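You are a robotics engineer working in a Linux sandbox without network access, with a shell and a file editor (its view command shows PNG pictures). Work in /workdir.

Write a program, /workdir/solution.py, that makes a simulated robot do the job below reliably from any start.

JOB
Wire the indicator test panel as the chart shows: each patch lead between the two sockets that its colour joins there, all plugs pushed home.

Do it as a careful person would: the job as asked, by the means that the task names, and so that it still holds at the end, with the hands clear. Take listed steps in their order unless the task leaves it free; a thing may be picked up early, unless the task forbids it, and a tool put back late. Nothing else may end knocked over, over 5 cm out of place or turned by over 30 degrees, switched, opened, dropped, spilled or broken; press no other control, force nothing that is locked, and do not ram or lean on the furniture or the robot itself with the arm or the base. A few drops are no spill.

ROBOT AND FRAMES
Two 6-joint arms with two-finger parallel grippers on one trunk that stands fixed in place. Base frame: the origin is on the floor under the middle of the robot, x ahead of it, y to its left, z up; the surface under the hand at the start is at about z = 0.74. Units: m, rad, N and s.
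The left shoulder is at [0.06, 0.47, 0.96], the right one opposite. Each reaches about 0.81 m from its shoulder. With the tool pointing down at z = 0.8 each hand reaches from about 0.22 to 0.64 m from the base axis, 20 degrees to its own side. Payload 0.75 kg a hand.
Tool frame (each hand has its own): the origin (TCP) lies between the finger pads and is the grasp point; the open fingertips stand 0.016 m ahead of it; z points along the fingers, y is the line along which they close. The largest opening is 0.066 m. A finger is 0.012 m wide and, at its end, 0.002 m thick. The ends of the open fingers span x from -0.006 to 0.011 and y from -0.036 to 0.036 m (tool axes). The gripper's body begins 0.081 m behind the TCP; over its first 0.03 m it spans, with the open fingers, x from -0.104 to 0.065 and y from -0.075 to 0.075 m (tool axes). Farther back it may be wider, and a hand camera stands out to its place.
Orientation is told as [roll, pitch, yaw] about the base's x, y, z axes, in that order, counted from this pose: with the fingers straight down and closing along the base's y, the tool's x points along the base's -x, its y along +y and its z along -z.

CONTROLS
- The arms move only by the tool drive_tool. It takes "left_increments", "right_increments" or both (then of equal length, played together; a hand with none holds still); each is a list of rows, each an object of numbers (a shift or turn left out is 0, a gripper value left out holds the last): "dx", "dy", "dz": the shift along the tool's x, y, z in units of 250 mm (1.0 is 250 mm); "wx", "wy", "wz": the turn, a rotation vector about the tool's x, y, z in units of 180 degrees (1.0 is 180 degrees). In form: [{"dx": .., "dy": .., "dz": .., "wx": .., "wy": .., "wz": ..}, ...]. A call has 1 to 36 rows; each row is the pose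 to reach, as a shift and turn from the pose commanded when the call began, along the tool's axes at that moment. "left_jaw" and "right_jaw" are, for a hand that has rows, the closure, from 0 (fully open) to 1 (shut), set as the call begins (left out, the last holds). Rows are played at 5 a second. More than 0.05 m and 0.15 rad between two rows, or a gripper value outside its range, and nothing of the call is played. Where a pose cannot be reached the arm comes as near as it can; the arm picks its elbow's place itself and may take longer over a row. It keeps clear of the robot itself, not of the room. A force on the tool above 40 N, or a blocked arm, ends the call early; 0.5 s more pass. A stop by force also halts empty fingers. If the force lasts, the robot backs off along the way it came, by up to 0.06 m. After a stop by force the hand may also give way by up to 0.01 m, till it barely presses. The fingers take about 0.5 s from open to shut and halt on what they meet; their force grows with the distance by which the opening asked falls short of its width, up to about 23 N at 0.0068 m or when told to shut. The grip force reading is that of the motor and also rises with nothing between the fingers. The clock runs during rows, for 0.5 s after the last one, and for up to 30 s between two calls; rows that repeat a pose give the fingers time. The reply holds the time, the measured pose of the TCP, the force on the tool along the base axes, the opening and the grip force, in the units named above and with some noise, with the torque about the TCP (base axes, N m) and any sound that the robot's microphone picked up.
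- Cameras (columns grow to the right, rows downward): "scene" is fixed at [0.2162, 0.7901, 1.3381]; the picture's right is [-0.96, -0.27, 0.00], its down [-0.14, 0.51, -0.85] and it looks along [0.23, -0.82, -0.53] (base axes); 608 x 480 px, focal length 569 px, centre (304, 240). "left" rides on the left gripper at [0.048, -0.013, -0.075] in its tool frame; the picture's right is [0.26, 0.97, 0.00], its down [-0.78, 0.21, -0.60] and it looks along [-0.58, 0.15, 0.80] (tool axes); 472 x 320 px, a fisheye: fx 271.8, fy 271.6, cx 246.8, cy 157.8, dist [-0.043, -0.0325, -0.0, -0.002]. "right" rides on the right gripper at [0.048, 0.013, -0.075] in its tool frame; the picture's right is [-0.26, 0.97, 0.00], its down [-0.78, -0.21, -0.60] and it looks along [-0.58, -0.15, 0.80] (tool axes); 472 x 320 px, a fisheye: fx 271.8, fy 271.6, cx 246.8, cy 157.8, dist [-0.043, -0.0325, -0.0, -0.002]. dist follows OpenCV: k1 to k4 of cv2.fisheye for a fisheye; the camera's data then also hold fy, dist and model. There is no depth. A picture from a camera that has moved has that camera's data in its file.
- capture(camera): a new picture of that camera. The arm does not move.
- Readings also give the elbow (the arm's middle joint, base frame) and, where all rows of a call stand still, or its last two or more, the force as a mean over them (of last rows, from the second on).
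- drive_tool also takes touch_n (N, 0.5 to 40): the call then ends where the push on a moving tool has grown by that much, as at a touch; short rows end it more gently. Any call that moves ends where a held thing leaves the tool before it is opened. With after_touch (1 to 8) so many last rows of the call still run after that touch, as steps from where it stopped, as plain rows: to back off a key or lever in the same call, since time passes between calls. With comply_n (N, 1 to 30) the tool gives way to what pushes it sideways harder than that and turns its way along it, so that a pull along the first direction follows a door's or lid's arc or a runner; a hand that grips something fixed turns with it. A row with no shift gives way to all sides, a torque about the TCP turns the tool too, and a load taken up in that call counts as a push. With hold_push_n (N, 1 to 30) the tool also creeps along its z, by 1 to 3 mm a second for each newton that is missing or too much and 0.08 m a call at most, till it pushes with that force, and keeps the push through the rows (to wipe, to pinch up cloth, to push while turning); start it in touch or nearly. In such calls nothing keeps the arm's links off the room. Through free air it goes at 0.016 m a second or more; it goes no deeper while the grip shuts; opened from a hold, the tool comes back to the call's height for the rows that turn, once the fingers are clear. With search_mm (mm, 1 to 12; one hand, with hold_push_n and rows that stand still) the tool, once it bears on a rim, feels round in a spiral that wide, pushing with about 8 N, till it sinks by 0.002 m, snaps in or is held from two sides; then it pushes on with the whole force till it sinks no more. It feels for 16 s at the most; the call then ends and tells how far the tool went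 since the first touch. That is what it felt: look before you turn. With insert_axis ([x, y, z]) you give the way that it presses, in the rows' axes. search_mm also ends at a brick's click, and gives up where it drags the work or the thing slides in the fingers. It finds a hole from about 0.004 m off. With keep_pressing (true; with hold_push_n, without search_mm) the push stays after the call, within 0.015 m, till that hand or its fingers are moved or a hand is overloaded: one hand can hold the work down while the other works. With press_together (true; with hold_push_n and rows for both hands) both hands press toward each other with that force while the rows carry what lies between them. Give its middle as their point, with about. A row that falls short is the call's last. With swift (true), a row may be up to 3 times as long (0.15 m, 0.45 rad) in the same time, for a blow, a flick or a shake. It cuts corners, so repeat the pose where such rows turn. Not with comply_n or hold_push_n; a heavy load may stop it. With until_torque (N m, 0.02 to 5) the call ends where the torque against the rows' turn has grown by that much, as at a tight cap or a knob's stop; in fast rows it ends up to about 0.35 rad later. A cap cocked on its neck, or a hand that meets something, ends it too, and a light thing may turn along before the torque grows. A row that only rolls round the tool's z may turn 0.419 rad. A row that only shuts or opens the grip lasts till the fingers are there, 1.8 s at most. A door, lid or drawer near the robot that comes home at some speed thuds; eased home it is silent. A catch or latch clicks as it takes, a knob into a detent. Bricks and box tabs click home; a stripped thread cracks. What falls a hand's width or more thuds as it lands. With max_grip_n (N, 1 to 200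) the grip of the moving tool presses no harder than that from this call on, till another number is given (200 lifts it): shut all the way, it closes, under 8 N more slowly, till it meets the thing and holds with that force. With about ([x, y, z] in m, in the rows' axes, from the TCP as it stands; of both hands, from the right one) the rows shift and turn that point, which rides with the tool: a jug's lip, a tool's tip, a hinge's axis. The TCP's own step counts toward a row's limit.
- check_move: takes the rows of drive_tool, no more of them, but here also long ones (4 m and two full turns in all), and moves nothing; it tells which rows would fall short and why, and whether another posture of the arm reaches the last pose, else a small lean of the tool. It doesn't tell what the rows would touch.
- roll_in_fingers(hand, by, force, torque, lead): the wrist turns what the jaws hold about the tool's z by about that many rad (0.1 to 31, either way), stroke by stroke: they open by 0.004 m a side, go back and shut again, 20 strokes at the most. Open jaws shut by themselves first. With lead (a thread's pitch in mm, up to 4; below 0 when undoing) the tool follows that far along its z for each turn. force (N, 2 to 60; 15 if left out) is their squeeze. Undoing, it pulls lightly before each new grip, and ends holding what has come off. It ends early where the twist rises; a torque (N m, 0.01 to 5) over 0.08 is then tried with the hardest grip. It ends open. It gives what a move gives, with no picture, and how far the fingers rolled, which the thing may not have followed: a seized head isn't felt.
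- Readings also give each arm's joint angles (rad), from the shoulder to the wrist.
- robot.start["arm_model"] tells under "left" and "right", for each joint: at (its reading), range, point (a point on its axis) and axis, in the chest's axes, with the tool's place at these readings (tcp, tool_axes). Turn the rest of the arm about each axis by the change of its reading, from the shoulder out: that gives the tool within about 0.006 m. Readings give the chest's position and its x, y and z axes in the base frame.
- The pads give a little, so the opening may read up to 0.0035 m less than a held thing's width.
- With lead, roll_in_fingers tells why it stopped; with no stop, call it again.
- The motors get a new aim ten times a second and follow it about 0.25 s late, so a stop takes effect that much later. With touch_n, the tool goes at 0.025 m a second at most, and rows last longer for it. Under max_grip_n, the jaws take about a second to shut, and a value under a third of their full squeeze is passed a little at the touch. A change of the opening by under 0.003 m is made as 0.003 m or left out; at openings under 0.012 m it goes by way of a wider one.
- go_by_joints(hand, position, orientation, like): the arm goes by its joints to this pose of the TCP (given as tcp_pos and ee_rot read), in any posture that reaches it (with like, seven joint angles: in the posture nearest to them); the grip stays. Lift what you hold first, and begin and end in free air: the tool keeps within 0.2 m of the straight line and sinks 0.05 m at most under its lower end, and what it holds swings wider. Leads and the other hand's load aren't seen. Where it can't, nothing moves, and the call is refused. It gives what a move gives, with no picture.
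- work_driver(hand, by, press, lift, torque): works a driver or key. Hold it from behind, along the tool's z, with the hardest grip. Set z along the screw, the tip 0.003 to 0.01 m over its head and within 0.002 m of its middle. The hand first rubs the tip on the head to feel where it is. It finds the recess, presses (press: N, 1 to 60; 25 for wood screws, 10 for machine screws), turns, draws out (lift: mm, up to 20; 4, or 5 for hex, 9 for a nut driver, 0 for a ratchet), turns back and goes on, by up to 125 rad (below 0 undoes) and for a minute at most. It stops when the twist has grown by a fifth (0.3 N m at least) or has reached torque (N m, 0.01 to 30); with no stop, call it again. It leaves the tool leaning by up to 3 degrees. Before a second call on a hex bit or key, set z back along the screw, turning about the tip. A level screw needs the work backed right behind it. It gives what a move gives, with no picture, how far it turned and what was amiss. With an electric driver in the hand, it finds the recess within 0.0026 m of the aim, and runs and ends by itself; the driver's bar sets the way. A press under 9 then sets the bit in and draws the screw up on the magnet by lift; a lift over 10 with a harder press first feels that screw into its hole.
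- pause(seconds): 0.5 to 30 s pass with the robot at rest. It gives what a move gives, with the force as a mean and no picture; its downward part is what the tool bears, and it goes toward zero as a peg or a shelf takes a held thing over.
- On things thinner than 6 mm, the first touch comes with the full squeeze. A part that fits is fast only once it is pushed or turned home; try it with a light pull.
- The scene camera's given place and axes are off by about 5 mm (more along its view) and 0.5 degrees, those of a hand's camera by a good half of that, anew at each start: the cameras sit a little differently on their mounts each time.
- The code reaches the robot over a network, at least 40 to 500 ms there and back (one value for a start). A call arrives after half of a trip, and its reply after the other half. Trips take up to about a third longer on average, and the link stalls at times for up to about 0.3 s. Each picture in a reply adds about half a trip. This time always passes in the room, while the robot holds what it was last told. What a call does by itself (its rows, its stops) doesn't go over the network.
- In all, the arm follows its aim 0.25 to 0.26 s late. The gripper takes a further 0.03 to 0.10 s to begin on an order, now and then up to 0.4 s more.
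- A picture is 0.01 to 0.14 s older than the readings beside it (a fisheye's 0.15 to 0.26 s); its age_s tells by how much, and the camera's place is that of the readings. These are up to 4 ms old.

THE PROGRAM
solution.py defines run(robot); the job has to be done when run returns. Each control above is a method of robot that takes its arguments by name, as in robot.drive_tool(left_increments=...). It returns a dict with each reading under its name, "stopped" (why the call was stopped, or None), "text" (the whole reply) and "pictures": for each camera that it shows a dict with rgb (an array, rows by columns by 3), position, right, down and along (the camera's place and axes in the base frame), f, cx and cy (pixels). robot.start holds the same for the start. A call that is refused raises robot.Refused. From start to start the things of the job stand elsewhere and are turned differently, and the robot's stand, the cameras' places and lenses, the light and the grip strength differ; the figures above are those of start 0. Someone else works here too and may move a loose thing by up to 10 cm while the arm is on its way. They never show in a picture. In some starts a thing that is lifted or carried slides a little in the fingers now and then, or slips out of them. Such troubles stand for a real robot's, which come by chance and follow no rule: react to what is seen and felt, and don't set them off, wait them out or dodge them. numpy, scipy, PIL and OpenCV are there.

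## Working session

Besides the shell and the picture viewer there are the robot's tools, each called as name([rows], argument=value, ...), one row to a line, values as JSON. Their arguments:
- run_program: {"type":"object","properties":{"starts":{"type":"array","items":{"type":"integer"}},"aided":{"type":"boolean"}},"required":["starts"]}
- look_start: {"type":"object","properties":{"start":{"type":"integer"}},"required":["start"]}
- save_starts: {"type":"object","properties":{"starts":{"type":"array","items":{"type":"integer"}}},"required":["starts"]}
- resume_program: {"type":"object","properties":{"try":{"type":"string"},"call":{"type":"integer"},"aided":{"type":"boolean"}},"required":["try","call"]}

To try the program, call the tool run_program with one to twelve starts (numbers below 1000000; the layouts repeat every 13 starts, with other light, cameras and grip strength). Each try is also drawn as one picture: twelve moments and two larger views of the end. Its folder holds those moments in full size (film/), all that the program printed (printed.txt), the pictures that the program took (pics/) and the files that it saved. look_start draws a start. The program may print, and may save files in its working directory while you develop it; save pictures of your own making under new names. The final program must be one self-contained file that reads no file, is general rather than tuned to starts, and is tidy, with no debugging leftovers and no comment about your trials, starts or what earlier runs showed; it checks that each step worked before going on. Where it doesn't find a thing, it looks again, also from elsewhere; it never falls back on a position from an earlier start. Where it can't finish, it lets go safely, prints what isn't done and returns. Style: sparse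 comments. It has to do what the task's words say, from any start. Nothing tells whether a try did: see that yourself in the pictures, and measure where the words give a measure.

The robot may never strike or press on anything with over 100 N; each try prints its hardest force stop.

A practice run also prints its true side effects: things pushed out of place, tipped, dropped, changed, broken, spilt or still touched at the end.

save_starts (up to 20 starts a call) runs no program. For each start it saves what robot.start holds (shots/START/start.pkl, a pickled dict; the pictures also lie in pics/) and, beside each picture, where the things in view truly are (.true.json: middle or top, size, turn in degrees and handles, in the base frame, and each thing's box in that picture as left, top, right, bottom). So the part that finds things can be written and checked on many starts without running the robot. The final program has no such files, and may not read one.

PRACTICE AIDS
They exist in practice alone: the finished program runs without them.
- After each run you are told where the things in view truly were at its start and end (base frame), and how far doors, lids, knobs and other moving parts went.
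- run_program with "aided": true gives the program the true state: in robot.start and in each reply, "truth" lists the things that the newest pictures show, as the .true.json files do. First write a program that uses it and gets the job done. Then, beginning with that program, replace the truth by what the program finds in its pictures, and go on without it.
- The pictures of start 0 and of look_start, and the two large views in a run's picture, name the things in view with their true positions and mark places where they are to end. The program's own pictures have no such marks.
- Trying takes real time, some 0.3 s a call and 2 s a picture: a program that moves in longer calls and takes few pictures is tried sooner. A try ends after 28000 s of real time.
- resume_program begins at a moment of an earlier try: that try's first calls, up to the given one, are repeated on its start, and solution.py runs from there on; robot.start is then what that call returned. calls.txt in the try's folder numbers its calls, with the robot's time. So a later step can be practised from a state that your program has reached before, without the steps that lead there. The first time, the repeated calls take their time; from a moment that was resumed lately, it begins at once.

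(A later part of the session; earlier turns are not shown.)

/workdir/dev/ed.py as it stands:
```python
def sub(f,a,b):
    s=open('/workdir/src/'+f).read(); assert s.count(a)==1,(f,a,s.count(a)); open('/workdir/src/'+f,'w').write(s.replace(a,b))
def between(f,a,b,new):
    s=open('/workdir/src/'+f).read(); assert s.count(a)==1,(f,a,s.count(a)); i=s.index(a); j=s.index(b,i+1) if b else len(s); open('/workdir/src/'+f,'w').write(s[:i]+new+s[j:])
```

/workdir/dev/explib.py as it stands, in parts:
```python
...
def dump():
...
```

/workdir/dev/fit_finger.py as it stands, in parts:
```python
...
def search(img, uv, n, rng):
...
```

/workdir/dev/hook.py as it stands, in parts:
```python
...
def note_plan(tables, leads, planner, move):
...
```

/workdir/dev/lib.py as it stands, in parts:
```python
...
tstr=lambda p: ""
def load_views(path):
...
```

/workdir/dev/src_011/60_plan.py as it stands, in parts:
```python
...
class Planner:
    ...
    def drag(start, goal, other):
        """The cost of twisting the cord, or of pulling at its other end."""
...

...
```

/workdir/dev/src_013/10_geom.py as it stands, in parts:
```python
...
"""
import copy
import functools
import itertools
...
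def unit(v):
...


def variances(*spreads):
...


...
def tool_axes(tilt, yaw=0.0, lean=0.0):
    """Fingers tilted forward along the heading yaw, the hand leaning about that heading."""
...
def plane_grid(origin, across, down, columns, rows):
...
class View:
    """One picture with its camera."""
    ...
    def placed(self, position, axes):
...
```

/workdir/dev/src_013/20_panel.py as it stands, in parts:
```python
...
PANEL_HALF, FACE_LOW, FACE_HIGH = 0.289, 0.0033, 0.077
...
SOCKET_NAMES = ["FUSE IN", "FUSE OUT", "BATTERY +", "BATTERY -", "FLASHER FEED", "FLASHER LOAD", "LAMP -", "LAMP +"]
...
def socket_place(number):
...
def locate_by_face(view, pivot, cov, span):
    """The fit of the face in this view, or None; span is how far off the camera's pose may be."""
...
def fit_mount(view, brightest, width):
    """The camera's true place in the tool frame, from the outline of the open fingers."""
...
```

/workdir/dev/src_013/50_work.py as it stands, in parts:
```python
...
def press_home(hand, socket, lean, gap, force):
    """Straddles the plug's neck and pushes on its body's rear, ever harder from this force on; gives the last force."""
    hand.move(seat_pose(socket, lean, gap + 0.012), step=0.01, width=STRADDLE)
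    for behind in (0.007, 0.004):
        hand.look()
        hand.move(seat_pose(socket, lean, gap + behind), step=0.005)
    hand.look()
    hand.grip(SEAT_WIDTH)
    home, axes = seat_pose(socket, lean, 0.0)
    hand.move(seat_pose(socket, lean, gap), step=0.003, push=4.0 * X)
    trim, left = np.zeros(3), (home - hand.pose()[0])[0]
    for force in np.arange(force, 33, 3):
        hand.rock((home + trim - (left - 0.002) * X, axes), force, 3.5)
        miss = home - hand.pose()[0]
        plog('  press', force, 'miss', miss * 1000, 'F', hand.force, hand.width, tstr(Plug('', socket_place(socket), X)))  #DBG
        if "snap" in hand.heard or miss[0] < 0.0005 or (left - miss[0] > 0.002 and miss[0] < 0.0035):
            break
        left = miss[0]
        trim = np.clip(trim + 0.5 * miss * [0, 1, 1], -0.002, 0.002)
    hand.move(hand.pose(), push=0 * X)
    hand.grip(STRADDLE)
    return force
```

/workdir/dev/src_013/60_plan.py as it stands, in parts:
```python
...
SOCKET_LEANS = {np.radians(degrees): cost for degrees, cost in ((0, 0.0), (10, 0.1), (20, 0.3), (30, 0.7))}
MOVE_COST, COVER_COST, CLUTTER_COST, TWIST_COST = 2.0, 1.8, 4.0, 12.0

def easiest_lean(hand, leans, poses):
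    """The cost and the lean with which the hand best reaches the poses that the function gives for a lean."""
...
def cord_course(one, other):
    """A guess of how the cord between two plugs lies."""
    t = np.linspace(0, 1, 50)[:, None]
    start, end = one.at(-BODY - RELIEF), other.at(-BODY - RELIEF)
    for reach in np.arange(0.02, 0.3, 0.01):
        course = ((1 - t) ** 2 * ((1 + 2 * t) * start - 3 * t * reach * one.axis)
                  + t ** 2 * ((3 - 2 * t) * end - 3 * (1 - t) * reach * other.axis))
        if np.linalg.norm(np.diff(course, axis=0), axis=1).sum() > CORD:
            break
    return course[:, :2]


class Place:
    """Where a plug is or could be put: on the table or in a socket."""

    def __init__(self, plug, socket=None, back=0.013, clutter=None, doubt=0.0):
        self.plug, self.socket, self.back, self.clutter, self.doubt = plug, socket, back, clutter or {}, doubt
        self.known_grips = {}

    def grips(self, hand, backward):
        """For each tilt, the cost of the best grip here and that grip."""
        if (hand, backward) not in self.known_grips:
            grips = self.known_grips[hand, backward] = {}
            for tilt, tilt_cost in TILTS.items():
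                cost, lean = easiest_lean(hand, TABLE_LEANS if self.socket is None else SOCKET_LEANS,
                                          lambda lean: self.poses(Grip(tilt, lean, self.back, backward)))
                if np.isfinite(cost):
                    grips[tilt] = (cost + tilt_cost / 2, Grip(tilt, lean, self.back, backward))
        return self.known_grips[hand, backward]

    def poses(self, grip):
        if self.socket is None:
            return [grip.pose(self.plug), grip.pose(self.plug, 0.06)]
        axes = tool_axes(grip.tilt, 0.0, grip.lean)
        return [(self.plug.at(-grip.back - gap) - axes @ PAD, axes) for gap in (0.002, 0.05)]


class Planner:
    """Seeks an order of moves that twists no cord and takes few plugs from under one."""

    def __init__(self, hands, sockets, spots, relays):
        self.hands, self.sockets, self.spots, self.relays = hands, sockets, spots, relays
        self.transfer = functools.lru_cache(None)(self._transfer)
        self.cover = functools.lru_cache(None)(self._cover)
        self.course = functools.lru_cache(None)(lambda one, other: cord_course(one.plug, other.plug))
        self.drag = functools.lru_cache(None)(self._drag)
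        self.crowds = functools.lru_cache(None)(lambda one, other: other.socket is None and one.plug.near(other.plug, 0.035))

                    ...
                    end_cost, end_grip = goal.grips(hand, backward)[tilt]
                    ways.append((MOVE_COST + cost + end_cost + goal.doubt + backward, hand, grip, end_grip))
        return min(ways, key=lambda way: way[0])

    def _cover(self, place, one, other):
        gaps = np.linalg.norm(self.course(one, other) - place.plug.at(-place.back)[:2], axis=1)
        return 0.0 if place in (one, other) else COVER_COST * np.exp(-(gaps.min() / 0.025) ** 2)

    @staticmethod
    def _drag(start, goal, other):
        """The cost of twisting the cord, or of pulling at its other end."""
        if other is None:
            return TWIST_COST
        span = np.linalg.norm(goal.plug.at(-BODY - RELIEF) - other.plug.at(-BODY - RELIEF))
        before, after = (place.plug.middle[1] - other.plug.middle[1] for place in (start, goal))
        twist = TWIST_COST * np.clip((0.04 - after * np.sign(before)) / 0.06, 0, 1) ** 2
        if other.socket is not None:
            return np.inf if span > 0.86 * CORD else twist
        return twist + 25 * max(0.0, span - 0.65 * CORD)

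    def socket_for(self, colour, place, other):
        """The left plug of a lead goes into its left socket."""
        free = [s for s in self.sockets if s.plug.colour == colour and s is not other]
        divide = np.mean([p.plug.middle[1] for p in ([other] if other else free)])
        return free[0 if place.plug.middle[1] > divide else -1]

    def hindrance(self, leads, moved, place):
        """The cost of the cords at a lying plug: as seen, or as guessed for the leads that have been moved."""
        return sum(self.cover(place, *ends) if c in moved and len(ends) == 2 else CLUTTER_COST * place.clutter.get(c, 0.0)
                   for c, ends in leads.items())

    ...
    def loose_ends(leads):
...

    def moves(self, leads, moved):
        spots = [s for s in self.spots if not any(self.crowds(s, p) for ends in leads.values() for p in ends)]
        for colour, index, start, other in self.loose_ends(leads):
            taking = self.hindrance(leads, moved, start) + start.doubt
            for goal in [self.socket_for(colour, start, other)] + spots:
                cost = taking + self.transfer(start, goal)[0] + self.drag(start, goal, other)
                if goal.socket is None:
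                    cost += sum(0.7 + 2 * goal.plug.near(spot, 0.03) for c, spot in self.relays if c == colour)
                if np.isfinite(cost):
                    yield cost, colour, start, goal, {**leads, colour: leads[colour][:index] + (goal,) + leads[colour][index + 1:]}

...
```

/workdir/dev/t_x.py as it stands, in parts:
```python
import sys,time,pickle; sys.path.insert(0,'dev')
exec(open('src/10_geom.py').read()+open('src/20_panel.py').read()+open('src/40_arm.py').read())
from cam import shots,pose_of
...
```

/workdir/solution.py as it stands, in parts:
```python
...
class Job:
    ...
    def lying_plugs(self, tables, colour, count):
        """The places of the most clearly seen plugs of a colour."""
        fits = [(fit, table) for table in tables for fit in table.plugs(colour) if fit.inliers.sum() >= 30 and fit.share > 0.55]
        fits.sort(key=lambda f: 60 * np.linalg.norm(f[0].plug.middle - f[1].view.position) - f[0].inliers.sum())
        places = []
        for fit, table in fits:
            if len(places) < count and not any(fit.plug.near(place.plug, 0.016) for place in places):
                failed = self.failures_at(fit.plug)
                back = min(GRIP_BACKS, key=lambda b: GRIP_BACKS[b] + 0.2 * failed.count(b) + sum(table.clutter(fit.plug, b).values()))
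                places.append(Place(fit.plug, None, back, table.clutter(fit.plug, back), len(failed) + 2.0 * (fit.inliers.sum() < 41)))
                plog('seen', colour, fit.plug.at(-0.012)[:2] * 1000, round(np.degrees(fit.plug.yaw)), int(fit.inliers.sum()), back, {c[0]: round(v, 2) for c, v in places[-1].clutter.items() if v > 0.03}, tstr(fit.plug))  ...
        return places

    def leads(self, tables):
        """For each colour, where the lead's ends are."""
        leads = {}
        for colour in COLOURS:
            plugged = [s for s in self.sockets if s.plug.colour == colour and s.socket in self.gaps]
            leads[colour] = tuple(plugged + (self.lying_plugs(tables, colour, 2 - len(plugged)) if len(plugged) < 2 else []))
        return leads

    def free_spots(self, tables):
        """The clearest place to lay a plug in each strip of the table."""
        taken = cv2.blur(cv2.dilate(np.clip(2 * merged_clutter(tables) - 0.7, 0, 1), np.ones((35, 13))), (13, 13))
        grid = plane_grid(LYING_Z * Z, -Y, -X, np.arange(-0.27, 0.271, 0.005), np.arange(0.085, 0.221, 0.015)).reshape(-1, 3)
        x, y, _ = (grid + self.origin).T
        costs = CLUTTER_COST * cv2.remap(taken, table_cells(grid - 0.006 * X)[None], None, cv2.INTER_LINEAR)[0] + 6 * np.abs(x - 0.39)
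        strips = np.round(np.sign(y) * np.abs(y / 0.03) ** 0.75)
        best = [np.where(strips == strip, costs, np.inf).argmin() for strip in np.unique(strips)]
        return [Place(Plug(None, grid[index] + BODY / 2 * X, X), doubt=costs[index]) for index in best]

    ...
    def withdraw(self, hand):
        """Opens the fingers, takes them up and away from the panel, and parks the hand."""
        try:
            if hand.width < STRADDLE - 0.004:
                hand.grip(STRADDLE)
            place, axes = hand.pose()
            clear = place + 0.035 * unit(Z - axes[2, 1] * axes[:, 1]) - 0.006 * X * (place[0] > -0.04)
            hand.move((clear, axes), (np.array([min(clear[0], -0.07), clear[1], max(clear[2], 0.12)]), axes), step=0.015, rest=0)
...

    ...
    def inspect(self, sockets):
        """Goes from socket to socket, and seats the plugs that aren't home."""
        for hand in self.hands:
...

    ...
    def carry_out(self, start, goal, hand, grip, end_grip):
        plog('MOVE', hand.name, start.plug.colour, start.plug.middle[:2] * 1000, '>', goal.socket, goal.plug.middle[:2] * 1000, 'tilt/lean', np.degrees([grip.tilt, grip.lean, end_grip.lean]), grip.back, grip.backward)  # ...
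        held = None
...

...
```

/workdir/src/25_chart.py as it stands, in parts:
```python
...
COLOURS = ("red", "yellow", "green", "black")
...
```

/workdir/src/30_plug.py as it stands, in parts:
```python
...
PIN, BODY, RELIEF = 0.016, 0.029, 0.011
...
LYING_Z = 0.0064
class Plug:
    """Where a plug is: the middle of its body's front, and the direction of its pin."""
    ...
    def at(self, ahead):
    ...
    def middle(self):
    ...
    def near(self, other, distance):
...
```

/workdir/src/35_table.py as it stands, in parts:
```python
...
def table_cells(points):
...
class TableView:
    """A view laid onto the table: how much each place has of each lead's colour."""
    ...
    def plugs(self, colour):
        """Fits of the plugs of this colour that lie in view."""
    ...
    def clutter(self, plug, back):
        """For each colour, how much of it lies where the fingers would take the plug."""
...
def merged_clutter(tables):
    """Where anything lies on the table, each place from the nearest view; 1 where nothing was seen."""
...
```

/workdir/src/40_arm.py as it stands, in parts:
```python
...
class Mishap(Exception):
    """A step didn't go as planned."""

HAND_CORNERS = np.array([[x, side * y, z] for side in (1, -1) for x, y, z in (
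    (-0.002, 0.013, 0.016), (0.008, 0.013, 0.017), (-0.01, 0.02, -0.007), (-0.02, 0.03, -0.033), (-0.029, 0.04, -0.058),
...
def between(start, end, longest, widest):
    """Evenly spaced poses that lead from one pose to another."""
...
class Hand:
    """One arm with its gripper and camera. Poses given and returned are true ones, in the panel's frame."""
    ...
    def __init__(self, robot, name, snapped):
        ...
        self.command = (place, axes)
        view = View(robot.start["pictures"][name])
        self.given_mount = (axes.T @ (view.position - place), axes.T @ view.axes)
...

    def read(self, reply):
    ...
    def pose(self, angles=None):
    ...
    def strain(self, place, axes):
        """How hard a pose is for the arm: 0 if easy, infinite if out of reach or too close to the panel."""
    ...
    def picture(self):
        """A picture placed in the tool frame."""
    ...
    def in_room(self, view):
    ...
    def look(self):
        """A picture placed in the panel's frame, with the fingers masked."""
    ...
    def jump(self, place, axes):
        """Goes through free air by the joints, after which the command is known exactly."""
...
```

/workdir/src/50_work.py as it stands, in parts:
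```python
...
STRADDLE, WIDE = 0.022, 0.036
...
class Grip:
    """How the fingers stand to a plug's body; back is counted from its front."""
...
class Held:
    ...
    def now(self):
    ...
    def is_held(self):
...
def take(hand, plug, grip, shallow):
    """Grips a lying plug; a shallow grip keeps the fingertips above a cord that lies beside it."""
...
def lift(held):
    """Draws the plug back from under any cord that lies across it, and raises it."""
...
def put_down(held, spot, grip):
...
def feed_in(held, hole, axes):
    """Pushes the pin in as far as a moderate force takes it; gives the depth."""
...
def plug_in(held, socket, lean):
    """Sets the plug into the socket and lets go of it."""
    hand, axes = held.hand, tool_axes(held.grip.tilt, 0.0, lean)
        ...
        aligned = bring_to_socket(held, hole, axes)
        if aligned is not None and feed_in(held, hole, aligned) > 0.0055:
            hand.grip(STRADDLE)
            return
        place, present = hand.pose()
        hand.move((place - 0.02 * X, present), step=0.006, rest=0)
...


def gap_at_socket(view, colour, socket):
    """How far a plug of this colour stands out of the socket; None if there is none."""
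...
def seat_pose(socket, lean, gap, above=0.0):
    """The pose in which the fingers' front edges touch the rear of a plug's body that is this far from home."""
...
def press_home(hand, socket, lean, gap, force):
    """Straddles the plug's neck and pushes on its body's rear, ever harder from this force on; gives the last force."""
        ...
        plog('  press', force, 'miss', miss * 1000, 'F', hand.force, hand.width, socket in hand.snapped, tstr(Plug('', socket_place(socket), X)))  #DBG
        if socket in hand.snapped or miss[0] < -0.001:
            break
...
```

```bash
cd /workdir; python3 - <<'E'
exec(open('/workdir/dev/ed.py').read())
sub('50_work.py','miss[0] < -0.001','miss[0] < 0.0005')
f='60_plan.py'
sub(f,'MOVE_COST, COVER_COST, CLUTTER_COST, TWIST_COST = 2.0, 1.8, 4.0, 12.0','MOVE_COST, COVER_COST, CLUTTER_COST, TWIST_COST, HOOK_COST, SHADE_COST = 2.0, 2.2, 4.0, 12.0, 5.0, 8.0')
sub(f,'''class Place:
''','''def crossings(one, other):
    """How often two courses cross."""
    def sides(a, b):
        steps, offsets = np.diff(a, axis=0)[:, None], b - a[:-1, None]
        return np.diff(steps[..., 0] * offsets[..., 1] > steps[..., 1] * offsets[..., 0], axis=1)

    return int(np.sum(sides(one, other) & sides(other, one).T))


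class Place:
''')
sub(f,'''class Planner:
    """Seeks an order of moves that twists no cord and takes few plugs from under one."""
''','''class Socket(Place):
    """A socket with what is known of the plug in it; gap is None while there is none."""

    def __init__(self, number, colour):
        super().__init__(Plug(colour, socket_place(number), X), number)
        self.gap, self.force, self.extra_presses = None, 8.0, 0


class Planner:
    """Seeks an order of moves that twists no cord and takes few plugs or cords from under another.

    leads gives the places of each colour's ends; pile lists the colours that were moved, the uppermost last.
    """
''')
sub(f,'''        self.drag = functools''','''        self.snag = functools.lru_cache(None)(self._snag)
        self.shade = functools.lru_cache(None)(self._shade)
        self.drag = functools''')
between(f,'    def _cover(self','    @staticmethod\n    def _drag','''    def _cover(self, place, one, other):
        along = np.array([place.plug.at(ahead)[:2] for ahead in (0.005, -0.01, -0.025)])
        gaps = np.linalg.norm(self.course(one, other)[:, None] - along, axis=2)
        return 0.0 if place in (one, other) else COVER_COST * np.exp(-(gaps.min() / 0.022) ** 2)

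    @staticmethod
    def _shade(place, socket):
        """The cost of reaching for a lying plug past one that stands out of a socket."""
        x, y, _ = place.plug.at(-place.back) - socket.plug.front
        return SHADE_COST * np.clip((x + 0.075) / 0.025, 0, 1) * np.clip((0.06 - abs(y)) / 0.02, 0, 1)

    def _snag(self, lower, upper):
        """The cost of moving a lead on which another may lie."""
        count = crossings(*(np.vstack([a.plug.front[:2], self.course(a, b), b.plug.front[:2]]) for a, b in (lower, upper)))
        if any(end.socket is None for end in upper):
            return HOOK_COST * (count > 0)
        own = [s.plug.front[1] for s in self.sockets if s.plug.colour == lower[0].plug.colour]
        others = [s.plug.front[1] for s in upper]
        apart = max(0.0, min(own) - max(others), min(others) - max(own))
        return 1.5 + 30 * apart if count % 2 else 0.8 * (count > 0)

''')
between(f,'    def hindrance(self','    @staticmethod\n    def loose_ends','''    def hindrance(self, leads, pile, place):
        """The cost of what is in the way at a lying plug: as seen, or as guessed for the leads that are moved till then."""
        return (sum(self.cover(place, *ends) if ends != self.seen[c] and len(ends) == 2 else CLUTTER_COST * place.clutter.get(c, 0.0)
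                    for c, ends in leads.items())
                + sum(self.shade(place, end) for ends in leads.values() for end in ends if end.socket is not None))

    def snags(self, leads, pile, colour):
        above = pile[pile.index(colour) + 1:] if colour in pile else pile
        return sum(self.snag(leads[colour], leads[c]) for c in above if len(leads[colour]) == len(leads[c]) == 2)

''')
between(f,'    def moves(self',None,'''    def moves(self, leads, pile):
        spots = [s for s in self.spots if not any(self.crowds(s, p) for ends in leads.values() for p in ends)]
        for colour, index, start, other in self.loose_ends(leads):
            taking = self.hindrance(leads, start) + self.snags(leads, pile, colour) + start.doubt
            for goal in [self.socket_for(colour, start, other)] + spots:
                cost = taking + self.transfer(start, goal)[0] + self.drag(start, goal, other)
                if goal.socket is None:
                    cost += sum(0.7 + 2 * goal.plug.near(spot, 0.03) for c, spot in self.relays if c == colour)
                if np.isfinite(cost):
                    yield cost, colour, start, goal, {**leads, colour: leads[colour][:index] + (goal,) + leads[colour][index + 1:]}

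    def outlook(self, leads, pile):
        """A low guess of what it costs to get the loose plugs into their sockets."""
        loose = self.loose_ends(leads)
        return (sum(min(self.transfer(place, self.socket_for(colour, place, other))[0], 2.5 * MOVE_COST)
                    + 0.8 * self.hindrance(leads, place) for colour, _, place, other in loose)
                + sum(min(self.snags(leads, pile, colour), 1.0) for colour in {end[0] for end in loose}))

    def first_move(self, pile):
        """The start and the goal of the first move of the best order found, or None."""
        beam, best = [(0.0, self.seen, pile, ())], (100 * len(self.loose_ends(self.seen)), ())
        for _ in range(14):
            options = {}
            for so_far, state, pile, steps in beam:
                for cost, colour, start, goal, after in self.moves(state, pile):
                    key = (*after.values(), on_top(pile, colour))
                    if key not in options or so_far + cost < options[key][0]:
                        options[key] = (so_far + cost, after, key[-1], steps + ((start, goal),))
            rated = sorted(((option[0] + self.outlook(*option[1:3]), option) for option in options.values()), key=lambda r: r[0])[:60]
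            for rating, (_, state, _, steps) in rated:
                best = min(best, (rating + 100 * len(self.loose_ends(state)), steps), key=lambda b: b[0])
            beam = [option for rating, option in rated if rating < best[0]]
        plog('PLAN', best[0], ' '.join('%s%s>%s' % ((s.plug.colour or '.')[0], (s.plug.middle[:2] * 100).round().astype(int), g.socket if g.socket is not None else (g.plug.middle[:2] * 100).round().astype(int)) for s, g in best[1]))  #DBG
        return best[1][0] if best[1] else None
''')
sub(f,'def hindrance(self, leads, pile, place)','def hindrance(self, leads, place)')
sub(f,'''    def __init__(self, hands, sockets, spots, relays):
        self.hands, self.sockets, self.spots, self.relays = hands, sockets, spots, relays
''','''    def __init__(self, hands, sockets, spots, relays, leads):
        self.hands, self.sockets, self.spots, self.relays, self.seen = hands, sockets, spots, relays, leads
''')
sub(f,'''class Place:
''','''def on_top(pile, colour):
    return tuple(c for c in pile if c != colour) + (colour,)


class Place:
''')
E
cat > src/70_job.py <<'E'


# ---------------------------------------------------------------- the job

TABLE_Z = 0.74
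# Places over the table from which it is searched, each with the hand's tilt: the usual ones, and more for a close search.
SURVEY = [(-0.19, y, 0.17, -8) for y in (0.27, 0.16, 0.05, -0.06, -0.17, -0.28)]
CLOSE_SURVEY = [(x, y, z, tilt) for y in (0.38, 0.3, 0.21, 0.11, 0.0, -0.11, -0.22, -0.31, -0.38)
                for x, z, tilt in ((-0.11, 0.13, -10), (-0.24, 0.15, -25))]
GRIP_BACKS = {0.009: 0.12, 0.013: 0.0, 0.017: 0.04, 0.021: 0.15}
MOST_MOVES = 36


def lies_on_table(plug):
    x, y, _ = plug.middle
    return -0.305 < x < -0.004 and abs(y) < 0.42 and (plug.at(PIN)[0] < 0.004 or abs(y) > PANEL_HALF)


class Job:
    def __init__(self, robot):
        self.robot, self.snapped = robot, set()
        self.hands = [Hand(robot, name, self.snapped) for name in ("left", "right")]
        self.set_origin(np.array([0.53, 0.0, TABLE_Z]))
        self.sockets, self.spots, self.pile = [], [], ()
        self.failures, self.relays = [], []

    def set_origin(self, origin):
        self.origin = origin
        for hand in self.hands:
            hand.origin = origin
            hand.seen_at = hand.pose()

    def park(self, hand):
        hand.jump(np.array([0.27, 0.34 * hand.side, 0.9]) - self.origin, tool_axes(0.0))

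    def withdraw(self, hand):
        """Opens the fingers, takes them up and away from the panel, and parks the hand."""
        with noting_mishaps():
            if hand.width < STRADDLE - 0.004:
                hand.grip(STRADDLE)
            place, axes = hand.pose()
            if place[2] < 0.1:
                clear = place + 0.035 * unit(Z - axes[2, 1] * axes[:, 1]) - 0.006 * X * (place[0] > -0.04)
                hand.move((clear, axes), (np.array([min(clear[0], -0.07), clear[1], max(clear[2], 0.12)]), axes), step=0.015, rest=0)
        with noting_mishaps():
            self.park(hand)

    def look_from(self, hand, x, y, z, tilt):
        hand.move((np.array([x, y, z]), tool_axes(np.radians(tilt))), step=0.04, rest=2, width=hand.OPENING)
        return hand.look()

    def scene(self):
        view = View(self.robot.capture(camera="scene")["pictures"]["scene"])
        return view.placed(view.position - self.origin, view.axes)

    def overviews(self):
        """Views of the panel from afar, for as long as more are asked for."""
        for _ in range(3):
            yield self.scene()
        for hand, y in itertools.product(self.hands, (0.15, 0.05)):
            hand.move((np.array([0.3, y * hand.side, 0.98]) - self.origin, tool_axes(0.5)), step=0.04)
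            view = hand.in_room(hand.picture())
            self.park(hand)
            yield view

    def find_panel(self):
        """Sets the origin, and gives the view that showed the panel."""
        for view in self.overviews():
            fit = locate_by_face(view, np.zeros(3), variances(0.1, 0.2, 0.01, 0.005, 0.005, 0.1), (0.09, 0.2, 0.02, 0))
            if fit:
                self.set_origin(self.origin - fit.x[:3] * [1, 1, 0])
                plog('origin', self.origin * 1000, int(fit.inliers.sum()), fit.share, np.degrees(fit.x[3:6]))  #DBG
                return view.placed(view.position + fit.x[:3], view.axes)
        raise Mishap("the panel wasn't found")

    def chart_views(self, first):
        yield first
        yield self.scene()
        for hand, (x, z, tilt) in itertools.product(self.hands, ((-0.15, 0.27, 70), (-0.2, 0.24, 60))):
            view = self.look_from(hand, x, 0.14 * hand.side - self.origin[1], z, tilt)
            self.park(hand)
            yield view

    def find_wiring(self, first):
        colours = next(filter(None, map(read_chart, self.chart_views(first))), None)
        if colours is None:
            raise Mishap("the chart couldn't be read")
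        self.sockets = [Socket(number, colour) for number, colour in enumerate(colours)]

    def calibrate(self, hand):
        """Finds the hand camera's true mount, and the arm's errors."""
        views = []
        for y, tilt in ((0.3, 10), (0.18, -12)):
            hand.move((np.array([-0.22, y * hand.side - self.origin[1], 0.2]), tool_axes(np.radians(tilt))), step=0.04, rest=1)
            views.append(hand.picture())
        position, share = fit_mount(views[0], np.max([view.rgb.mean(axis=2) for view in views], axis=0), hand.width)
        plog('mount', (position - hand.mount[0]) * 1000, share)  #DBG
        hand.mount = (position, hand.mount[1])
        y = 0.15 * hand.side - self.origin[1]
        self.look_from(hand, -0.22, y, 0.17, 15)
        self.look_from(hand, -0.14, y, 0.1, 15)
        self.park(hand)

    def survey(self, stations):
        tables = []
        for hand in self.hands:
            own = [s for s in stations if (s[1] + self.origin[1]) * hand.side > 0
                   and np.isfinite(hand.strain(np.array(s[:3]), tool_axes(np.radians(s[3]))))]
            tables += [TableView(self.look_from(hand, *station)) for station in sorted(own, key=lambda s: -s[1] * hand.side)]
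            self.park(hand)
        return tables

    def failures_at(self, plug):
        return [back for other, back in self.failures if other.colour == plug.colour and other.near(plug, 0.02)]

    def lying_plugs(self, tables, colour, count):
        """The places of the most clearly seen plugs of a colour."""
        fits = [(fit, table) for table in tables for fit in table.plugs(colour)
                if fit.inliers.sum() >= 30 and fit.share > 0.55 and lies_on_table(fit.plug)]
        fits.sort(key=lambda f: 60 * np.linalg.norm(f[0].plug.middle - f[1].view.position) - f[0].inliers.sum())
        places = []
        for fit, table in fits:
            if len(places) < count and not any(fit.plug.near(place.plug, 0.016) for place in places):
                failed = self.failures_at(fit.plug)
                back = min(GRIP_BACKS, key=lambda b: GRIP_BACKS[b] + 0.2 * failed.count(b) + sum(table.clutter(fit.plug, b).values()))
                places.append(Place(fit.plug, None, back, table.clutter(fit.plug, back), len(failed) + 2.0 * (fit.inliers.sum() < 41)))
                plog('seen', colour, fit.plug.at(-0.012)[:2] * 1000, round(np.degrees(fit.plug.yaw)), int(fit.inliers.sum()), back, {c[0]: round(v, 2) for c, v in places[-1].clutter.items() if v > 0.03}, tstr(fit.plug))  #DBG
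        return places

    def leads(self, tables):
        """For each colour, where the lead's ends are."""
        leads = {}
        for colour in COLOURS:
            plugged = [s for s in self.sockets if s.plug.colour == colour and s.gap is not None]
            leads[colour] = tuple(plugged + (self.lying_plugs(tables, colour, 2 - len(plugged)) if len(plugged) < 2 else []))
        return leads

    def free_spots(self, tables):
        """The clearest place to lay a plug in each strip of the table."""
        taken = cv2.blur(cv2.dilate(np.clip(2 * merged_clutter(tables) - 0.7, 0, 1), np.ones((35, 13))), (13, 13))
        grid = plane_grid(LYING_Z * Z, -Y, -X, np.arange(-0.27, 0.271, 0.005), np.arange(0.085, 0.221, 0.015)).reshape(-1, 3)
        x, y, _ = (grid + self.origin).T
        costs = CLUTTER_COST * cv2.remap(taken, table_cells(grid - 0.006 * X)[None], None, cv2.INTER_LINEAR)[0] + 6 * np.abs(x - 0.39)
        strips = np.round(np.sign(y) * np.abs(y / 0.03) ** 0.75)
        best = [np.where(strips == strip, costs, np.inf).argmin() for strip in np.unique(strips)]
        return [Place(Plug(None, grid[index] + BODY / 2 * X, X), doubt=costs[index]) for index in best]

    def next_move(self, closely):
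        tables = self.survey(SURVEY)
        leads = self.leads(tables)
        if closely or any(len(ends) < 2 for ends in leads.values()):
            tables += self.survey(CLOSE_SURVEY)
            leads = self.leads(tables)
        self.spots = self.free_spots(tables)
        plog('spots', ' '.join('%s%.1f' % ((s.plug.middle[:2] * 100).round().astype(int), s.doubt) for s in self.spots))  #DBG
        planner = Planner(self.hands, self.sockets, self.spots, self.relays, leads)
        move = planner.first_move(self.pile)
        note_plan(tables, leads, planner, move)  #DBG
        return move and move + planner.transfer(*move)[1:]

    @staticmethod
    def seating(hand, socket):
        return easiest_lean(hand, SOCKET_LEANS, lambda lean: [seat_pose(socket.socket, lean, gap) for gap in (0.0, 0.025)])

    def is_home(self, socket):
        """A plug is home if it is seen flush with the panel, or nearly so after it was heard to snap in."""
        slack = 0.001 + 0.0004 * min(socket.extra_presses, 2) if socket.socket in self.snapped else 0.0005
        return socket.gap is not None and socket.gap < slack

    def seat(self, hand, socket):
        """With the hand at the socket: presses its plug till it is home. Tells whether a plug was seen there."""
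        number, (cost, lean) = socket.socket, self.seating(hand, socket)
        best_hand = cost < min(self.seating(other, socket)[0] for other in self.hands) + 0.5
        for presses in range(4):
            gap = gap_at_socket(hand.look(), socket.plug.colour, number)
            if gap is None:
                return False
            socket.gap = gap
            if gap > 0.0024:
                self.snapped.discard(number)
            if self.is_home(socket) or presses == 3 or not best_hand:
                return True
            socket.extra_presses += number in self.snapped
            socket.force = min(press_home(hand, number, lean, gap, socket.force), 20)

    def inspect_socket(self, hand, socket):
        number, lean = socket.socket, self.seating(hand, socket)[1]
        hand.move(seat_pose(number, lean, 0.03, 0.06), step=0.03, width=WIDE)
        hand.look()
        for behind, above in ((0.0, 0.03), (0.012, 0.02), (0.0, 0.045)):
            hand.move(seat_pose(number, lean, behind, above), step=0.015)
            if self.seat(hand, socket):
                break
        else:
            socket.gap = None
            self.snapped.discard(number)
        hand.move(seat_pose(number, lean, 0.005, 0.04), step=0.015, rest=0)

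    def inspect(self, sockets):
        """Goes from socket to socket, and seats the plugs that aren't home."""
        for hand in self.hands:
            own = [s for s in sockets if hand is min(self.hands, key=lambda h: self.seating(h, s)[0])]
            for socket in own:
                for _ in range(3):
                    with noting_mishaps():
                        self.inspect_socket(hand, socket)
                        break
                    self.withdraw(hand)
            if own:
                self.withdraw(hand)

    def lay_aside(self, held):
        """Lays a plug down where it was just lifted, or else on a clear spot nearby, from where it can be taken afresh."""
        hand, grip, plug = held.hand, held.grip, held.now()
        place, axes = hand.pose()
        if plug.middle[2] < 0.033:
            hand.move(grip.pose(plug, 0.001), step=0.006)
            return
        hand.move((place - max(0.0, plug.front[0] + 0.06) * X, axes), step=0.008, rest=0)
        ways = [(spot.doubt + 12 * abs(spot.plug.front[1] - plug.front[1]) + cost, spot.plug, end_grip) for spot in self.spots
                for tilt, (cost, end_grip) in spot.grips(hand, grip.backward).items() if tilt == grip.tilt]
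        if ways:
            put_down(held, *min(ways, key=lambda way: way[0])[1:])

    def carry(self, held, goal, lean):
        colour, grip = held.plug.colour, held.grip
        self.pile = on_top(self.pile, colour)
        lift(held)
        if goal.socket is None:
            self.relays.append((colour, goal.plug))
            put_down(held, goal.plug, Grip(grip.tilt, lean, grip.back, grip.backward))
        else:
            self.snapped.discard(goal.socket)
            goal.gap = PIN - plug_in(held, goal.socket, lean)

    def carry_out(self, start, goal, hand, grip, end_grip):
        plog('MOVE', hand.name, start.plug.colour, start.plug.middle[:2] * 1000, '>', goal.socket, goal.plug.middle[:2] * 1000, 'tilt/lean', np.degrees([grip.tilt, grip.lean, end_grip.lean]), grip.back, grip.backward)  #DBG
        held, arrived = None, False
        with noting_mishaps():
            held = take(hand, start.plug, grip, shallow=len(self.failures_at(start.plug)) % 2 == 1)
            self.carry(held, goal, end_grip.lean)
            arrived = True
            if goal.socket is not None:
                self.seat(hand, goal)
        if not arrived:
            self.failures.append((start.plug, grip.back))
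            if held and held.is_held():
                with noting_mishaps():
                    self.lay_aside(held)
        self.withdraw(hand)
        if goal.socket is not None and held and not self.is_home(goal):
            self.inspect([goal])

    def undone(self):
        return [socket for socket in self.sockets if not self.is_home(socket)]

    def wire(self):
        stalls = 0
        for _ in range(MOST_MOVES):
            with noting_mishaps():
                move = any(s.gap is None for s in self.sockets) and self.next_move(closely=stalls > 0)
                if move:
                    stalls = 0
                    self.carry_out(*move)
                    continue
                self.inspect(self.sockets)
                stalls += 1
                if not self.undone() or stalls == 4:
                    return
                continue
            for hand in self.hands:
                self.withdraw(hand)

    def run(self):
        for hand in self.hands:
            self.park(hand)
        overview = self.find_panel()
        for hand in self.hands:
            self.calibrate(hand)
        self.find_wiring(overview)
        self.wire()
        plog('END', [s.socket for s in self.undone()], {s.socket: s.gap and round(s.gap * 1000, 1) for s in self.sockets}, self.snapped)  #DBG
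        note_plan(self.survey(SURVEY), {}, None, None)  #DBG


def run(robot):
    job = Job(robot)
    try:
        job.run()
    except Mishap as mishap:
        for hand in job.hands:
            job.withdraw(hand)
        print(f"Not done: no lead is wired, since {mishap}.")
        return
    for socket in job.undone():
        state = "isn't in" if socket.gap is None else "isn't seen to be home in"
        print(f"Not done: the {socket.plug.colour} plug {state} {SOCKET_NAMES[socket.socket]}.")
    if not job.undone():
        print("All four leads are wired as the chart shows, and all plugs are home.")
E
python3 - <<'E'
exec(open('/workdir/dev/ed.py').read())
sub('10_geom.py','import copy\n','import contextlib\nimport copy\n')
sub('40_arm.py','''HAND_CORNERS = np''','''@contextlib.contextmanager
def noting_mishaps():
    """Ends a step that goes wrong, so that the work can go on after it."""
    try:
        yield
    except Mishap as mishap:
        print(f"Setback: {mishap}.")
        plog('MISHAP', mishap)  #DBG


HAND_CORNERS = np''')
sub('50_work.py','''    """Sets the plug into the socket and lets go of it."""''','''    """Sets the plug into the socket and lets go of it; gives the pin's depth."""''')
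sub('50_work.py','''        if aligned is not None and feed_in(held, hole, aligned) > 0.0055:
            hand.grip(STRADDLE)
            return
''','''        depth = 0.0 if aligned is None else feed_in(held, hole, aligned)
        if depth > 0.0055:
            hand.grip(STRADDLE)
            return depth
''')
sub('70_job.py','goal.gap = PIN - plug_in(held, goal.socket, lean)','goal.gap = max(PIN - plug_in(held, goal.socket, lean), 0.003)')
E
cat > dev/s9.py <<'E'
exec(open('/workdir/dev/lib.py').read())
import os
plog=lambda *a: print(*a) if a[0] in ('PLAN',) else None
if not os.path.exists('dev/first.pkl'):
    out=[]
    for s in range(26,37):
        vs=load_views(f'runs/013_start{s}/views.pkl'); log=pickle.load(open(f'runs/013_start{s}/log.pkl','rb'))
        o=[l for l in open(f'runs/013_start{s}/dbg.txt') if 'origin' in l][0]; o=np.array([float(x) for x in o.split('[')[2].split(']')[0].split()])/1000
        out.append((s,log[0][2],o,[dict(v[2].__dict__) for v in vs[4:10]]))
    pickle.dump(out,open('dev/first.pkl','wb'))
for s,st,o,vds in pickle.load(open('dev/first.pkl','rb')):
    class R: start=st
    j=Job(R); j.set_origin(o); t0=time.time()
    j.sockets=[Socket(n,c) for n,c in enumerate('red yellow red black yellow green black green'.split())]
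    tables=[]
    for d in vds:
        v=View.__new__(View); v.__dict__.update(d); tables.append(TableView(v))
    leads=j.leads(tables); t1=time.time()
    pl=Planner(j.hands,j.sockets,j.free_spots(tables),[],leads); m=pl.first_move(()); print(s,(j.origin*100)[:2],[len(v) for v in leads.values()],round(t1-t0,1),round(time.time()-t1,1), [tuple(round(j.seating(h,n)[0],1) for h in j.hands) for n in j.sockets[2:6]])
E
python3 dev/s9.py | sed 's/  */ /g; s/\[ /[/g; s/np.float64//g'
```

```text
Traceback (most recent call last):
  File "/workdir/dev/s9.py", line 19, in <module>
    pl=Planner(j.hands,j.sockets,j.free_spots(tables),[],leads); m=pl.first_move(()); print(s,(j.origin*100)[:2],[len(v) for v in leads.values()],round(t1-t0,1),round(time.time()-t1,1), [tuple(round(j.seating(h,n)[0],1) for h in j.hands) for n in j.sockets[2:6]])
                                                                   ~~~~~~~~~~~~~^^^^
  File "<string>", line 1336, in first_move
  File "<string>", line 1336, in <genexpr>
  File "<string>", line 1324, in outlook
  File "<string>", line 1324, in <genexpr>
  File "<string>", line 1301, in snags
  File "<string>", line 1301, in <genexpr>
  File "<string>", line 1272, in _snag
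ValueError: min() iterable argument is empty
```

```bash
cd /workdir; python3 - <<'E'
exec(open('/workdir/dev/ed.py').read())
f='60_plan.py'
sub(f,'def _snag(self, lower, upper):','def _snag(self, colour, lower, upper):')
sub(f,'s.plug.colour == lower[0].plug.colour]','s.plug.colour == colour]')
sub(f,'self.snag(leads[colour], leads[c])','self.snag(colour, leads[colour], leads[c])')
E
python3 dev/s9.py | sed 's/  */ /g; s/\[ /[/g; s/np.float64//g'
```

```text
PLAN 37.708019038467064 r[-9 4]>0 r[-16 -2]>2 g[-14 -10]>7 g[-9 -6]>5 y[-8 -17]>[-10 -2] y[-11 -21]>[-17 -7] .[-17 -7]>4 b[-15 14]>[-17 -7] .[-10 -2]>1 b[-14 19]>3 .[-17 -7]>6
26 [55.5 11.3] [2, 2, 2, 2] 1.3 5.0 [(0.0, inf), (0.1, inf), (0.3, inf), (0.7, 1.0)]
PLAN 37.57250042073975 y[-14 -14]>[-16 2] y[-13 -18]>4 g[-6 -13]>7 g[-7 -8]>5 .[-16 2]>1 b[-8 21]>[-16 -5] b[-5 25]>3 .[-16 -5]>6 r[-12 6]>0 r[-11 0]>2
27 [55.2 5.6] [2, 2, 2, 2] 1.0 3.7 [(0.1, inf), (0.2, inf), (0.6, 1.0), (1.9, 0.4)]
PLAN 43.60600362509412 y[-5 -23]>[-16 -11] r[-13 7]>[-16 18] r[-13 2]>2 y[-5 -28]>[-16 -16] .[-16 -11]>[-17 4] .[-16 -16]>[-16 -11] g[-9 -11]>7 g[-7 -6]>5 .[-16 -11]>4 .[-17 4]>1 b[-8 21]>[-19 -4] b[-8 26]>3 .[-19 -4]>6 .[-16 18]>0
28 [54.9 10. ] [2, 2, 2, 2] 1.0 4.6 [(0.0, inf), (0.1, inf), (0.3, 2.2), (0.8, 0.6)]
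PLAN 35.26266175502077 y[-9 -20]>[-16 -4] y[-10 -25]>[-16 -27] g[-5 -14]>7 g[-5 -9]>5 r[-11 4]>0 r[-12 -1]>2 .[-16 -4]>[-16 2] b[-8 18]>[-16 -4] b[-8 23]>3 .[-16 -4]>6 .[-16 -27]>4 .[-16 2]>1
29 [54.8 6.2] [2, 2, 2, 2] 0.8 4.1 [(0.0, inf), (0.2, inf), (0.5, 1.1), (1.5, 0.4)]
PLAN 34.91950249645274 g[-12 -6]>7 g[-11 -1]>5 b[-13 19]>[-17 -3] b[-10 23]>3 r[-11 11]>0 r[-13 6]>2 y[-11 -14]>[-22 6] .[-17 -3]>6 y[-12 -19]>4 .[-22 6]>1
30 [54.9 9.7] [2, 2, 2, 2] 1.2 5.4 [(0.0, inf), (0.1, inf), (0.3, 2.1), (0.9, 0.6)]
PLAN 41.25897713601612 b[-5 14]>[-16 9] r[-6 0]>[-16 2] g[-7 -10]>5 b[-5 20]>[-16 27] r[-7 5]>0 .[-16 2]>2 y[-7 -21]>[-16 2] y[-5 -26]>4 .[-16 27]>[-16 17] g[-8 -15]>7 .[-16 9]>[-16 -5] .[-16 2]>1 .[-16 17]>3 .[-16 -5]>6
31 [55.7 -4.8] [2, 2, 2, 2] 0.9 4.7 [(0.4, 2.5), (1.0, 0.7), (inf, 0.3), (inf, 0.1)]
PLAN 37.46107177156061 g[-7 -8]>7 g[-7 -3]>[-16 -5] .[-16 -5]>5 y[-14 -15]>[-16 -5] r[-9 10]>[-16 16] r[-8 5]>2 b[-9 21]>[-11 0] b[-8 26]>3 .[-16 16]>0 .[-16 -5]>[-16 5] y[-12 -20]>4 .[-11 0]>6 .[-16 5]>1
32 [54.6 5.7] [2, 2, 2, 2] 1.3 4.5 [(0.1, inf), (0.2, inf), (0.5, 1.0), (1.6, 0.4)]
PLAN 42.02593899592251 g[-10 -5]>[-17 -16] g[-7 0]>[-17 -7] .[-17 -7]>5 y[-13 -19]>[-16 -6] r[-13 10]>0 r[-9 6]>2 y[-13 -24]>[-17 -11] .[-17 -16]>7 .[-16 -6]>1 .[-17 -11]>4 b[-13 18]>[-16 -6] b[-13 23]>3 .[-16 -6]>6
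33 [56.1 5.1] [2, 2, 2, 2] 1.4 5.3 [(0.1, inf), (0.3, inf), (0.7, 1.1), (2.6, 0.4)]
PLAN 37.530164090057134 y[-8 -23]>[-16 -10] g[-11 -8]>7 g[-9 -3]>5 b[-13 14]>[-20 -7] b[-14 19]>3 r[-12 9]>0 r[-13 5]>2 y[-10 -28]>[-14 -16] .[-16 -10]>[-19 7] .[-14 -16]>4 .[-19 7]>1 .[-20 -7]>6
34 [55. 5.7] [2, 2, 2, 2] 1.1 4.7 [(0.1, inf), (0.2, inf), (0.6, 1.0), (1.7, 0.4)]
PLAN 32.06967051772968 r[-9 7]>0 r[-11 1]>2 g[-6 -9]>5 y[-8 -23]>[-10 3] y[-11 -27]>4 g[-7 -14]>7 b[-9 15]>[-16 -8] .[-10 3]>1 b[-10 20]>3 .[-16 -8]>6
35 [50.4 -5.2] [2, 2, 2, 2] 1.1 4.1 [(0.2, 1.0), (0.5, 0.3), (1.9, 0.1), (inf, 0.0)]
PLAN 45.42895226149599 b[-16 16]>[-16 10] g[-8 -9]>7 g[-6 -4]>[-16 -9] .[-16 -9]>5 y[-13 -16]>[-16 -9] b[-14 21]>[-16 27] r[-11 8]>0 r[-10 3]>2 .[-16 10]>[-19 0] .[-16 -9]>1 .[-16 27]>3 .[-19 0]>6 y[-15 -21]>4
36 [55.1 5.3] [2, 2, 2, 2] 1.2 5.1 [(0.1, inf), (0.2, inf), (0.6, 1.0), (1.9, 0.4)]
```

```bash
cd /workdir; python3 - <<'E'
exec(open('/workdir/dev/ed.py').read())
f='60_plan.py'
sub(f,'= 2.0, 2.2, 4.0, 12.0, 5.0, 8.0','= 2.0, 2.8, 4.0, 12.0, 6.0, 8.0')
between(f,'def on_top','class Place','')
sub(f,'pile lists the colours that were moved, the uppermost last.','pile holds pairs of colours of which the first was carried over the second.')
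sub(f,'''        self.snag = functools''','''        self.passes = functools.lru_cache(None)(self._passes)
        self.snag = functools''')
between(f,'    def _snag(self','        own = [s','''    def _passes(self, start, goal, one, other):
        return crossings(np.array([start.plug.middle[:2], goal.plug.middle[:2]]), self.course(one, other)) > 0

    def piled(self, leads, pile, colour, start, goal):
        """The pile after a move."""
        return frozenset([pair for pair in pile if pair[1] != colour] + [
            (colour, c) for c, ends in leads.items() if c != colour and (len(ends) < 2 or self.passes(start, goal, *ends))])

    def _snag(self, colour, lower, upper):
        """The cost of moving a lead on which another may lie."""
        if any(end.socket is None for end in upper):
            return HOOK_COST
        count = crossings(self.course(*lower), self.course(*upper))
''')
between(f,'        above = pile[','\n\n','''        return sum(self.snag(colour, leads[colour], leads[upper]) for upper in COLOURS
                   if (upper, colour) in pile and len(leads[colour]) == len(leads[upper]) == 2)''')
sub(f,'on_top(pile, colour))','self.piled(state, pile, colour, start, goal))')
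sub(f,'''    """A guess of how the cord between two plugs lies."""''','''    """A guess of how a lead lies, from pin to pin."""''')
sub(f,'    return course[:, :2]','    return np.vstack([one.at(PIN), course, other.at(PIN)])[:, :2]')
f='70_job.py'
sub(f,'self.sockets, self.spots, self.pile = [], [], ()','self.sockets, self.spots, self.pile = [], [], frozenset()')
sub(f,'''        return move and move + planner.transfer(*move)[1:]''','''        return move and (*move, *planner.transfer(*move)[1:], planner.piled(leads, self.pile, move[0].plug.colour, *move))''')
sub(f,'''        self.pile = on_top(self.pile, colour)
        lift(held)
''','')
sub(f,'def carry_out(self, start, goal, hand, grip, end_grip):','def carry_out(self, start, goal, hand, grip, end_grip, pile):')
sub(f,'''            self.carry(held, goal''','''            lift(held)
            self.pile = pile
            self.carry(held, goal''')
E
sed -i 's/first_move(())/first_move(frozenset())/; s/, \[tuple(round(j.seating.*$/)/' dev/s9.py; python3 dev/s9.py | sed 's/  */ /g; s/\[ /[/g; s/np.float64//g'
```

```text
PLAN 37.14658008056836 r[-9 4]>0 r[-16 -2]>2 g[-14 -10]>7 g[-9 -6]>5 b[-15 14]>[-17 -7] y[-8 -17]>[-16 2] y[-11 -21]>4 .[-16 2]>1 b[-14 19]>3 .[-17 -7]>6
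26 [55.5 11.3] [2, 2, 2, 2] 1.3 4.6
PLAN 34.23987477065764 b[-5 25]>[-22 24] r[-12 6]>0 r[-11 0]>2 g[-6 -13]>7 g[-7 -8]>5 b[-8 21]>[-16 -5] y[-14 -14]>[-16 2] y[-13 -18]>4 .[-16 2]>1 .[-22 24]>3 .[-16 -5]>6
27 [55.2 5.6] [2, 2, 2, 2] 1.1 4.1
PLAN 41.89548970670214 r[-13 7]>0 r[-13 2]>2 y[-5 -23]>[-16 -11] y[-5 -28]>[-16 -16] g[-9 -11]>7 g[-7 -6]>5 .[-16 -11]>[-17 4] .[-16 -16]>4 .[-17 4]>1 b[-8 21]>[-19 -4] b[-8 26]>3 .[-19 -4]>6
28 [54.9 10. ] [2, 2, 2, 2] 1.3 4.7
PLAN 35.05882658259685 r[-11 4]>0 r[-12 -1]>2 y[-10 -25]>[-16 -27] g[-5 -14]>7 g[-5 -9]>5 y[-9 -20]>[-16 -4] .[-16 -4]>[-16 2] b[-8 18]>[-14 -5] .[-16 -27]>4 .[-16 2]>1 b[-8 23]>3 .[-14 -5]>6
29 [54.8 6.2] [2, 2, 2, 2] 1.0 4.3
PLAN 34.57863684226955 g[-12 -6]>7 g[-11 -1]>5 b[-13 19]>[-17 -3] b[-10 23]>3 .[-17 -3]>6 r[-11 11]>0 r[-13 6]>2 y[-11 -14]>[-22 6] y[-12 -19]>4 .[-22 6]>1
30 [54.9 9.7] [2, 2, 2, 2] 1.1 4.6
PLAN 40.38007061456685 b[-5 14]>[-16 9] b[-5 20]>[-16 27] r[-7 5]>0 r[-6 0]>2 g[-7 -10]>5 y[-7 -21]>[-16 2] y[-5 -26]>4 .[-16 2]>1 g[-8 -15]>7 .[-16 9]>[-16 -5] .[-16 27]>3 .[-16 -5]>6
31 [55.7 -4.8] [2, 2, 2, 2] 0.9 4.6
PLAN 34.79212286066519 g[-7 -8]>7 y[-14 -15]>[-16 -5] g[-7 -3]>5 r[-9 10]>0 r[-8 5]>2 .[-16 -5]>[-16 5] b[-9 21]>[-16 -5] b[-8 26]>3 .[-16 -5]>6 y[-12 -20]>4 .[-16 5]>1
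32 [54.6 5.7] [2, 2, 2, 2] 1.3 4.2
PLAN 43.532883998101205 g[-10 -5]>7 g[-7 0]>[-17 -7] .[-17 -7]>5 b[-13 18]>[-16 -6] y[-13 -19]>[-17 -11] b[-13 23]>3 .[-16 -6]>6 r[-13 10]>0 r[-9 6]>2 .[-17 -11]>1 y[-13 -24]>4
33 [56.1 5.1] [2, 2, 2, 2] 1.4 4.7
PLAN 34.07492997536882 g[-11 -8]>7 g[-9 -3]>5 r[-12 9]>0 r[-13 5]>2 b[-13 14]>[-20 -7] y[-8 -23]>[-19 -1] y[-10 -28]>4 .[-19 -1]>1 b[-14 19]>3 .[-20 -7]>6
34 [55. 5.7] [2, 2, 2, 2] 1.1 4.3
PLAN 32.19262188060016 r[-9 7]>0 r[-11 1]>2 g[-6 -9]>5 y[-8 -23]>[-10 3] y[-11 -27]>4 .[-10 3]>1 g[-7 -14]>7 b[-9 15]>6 b[-10 20]>3
35 [50.4 -5.2] [2, 2, 2, 2] 1.1 3.8
PLAN 37.83139920548035 b[-16 16]>[-10 17] g[-8 -9]>7 g[-6 -4]>5 r[-11 8]>0 r[-10 3]>2 y[-13 -16]>[-19 0] .[-10 17]>[-16 -9] y[-15 -21]>4 .[-19 0]>1 b[-14 21]>3 .[-16 -9]>6
36 [55.1 5.3] [2, 2, 2, 2] 1.2 4.5
```

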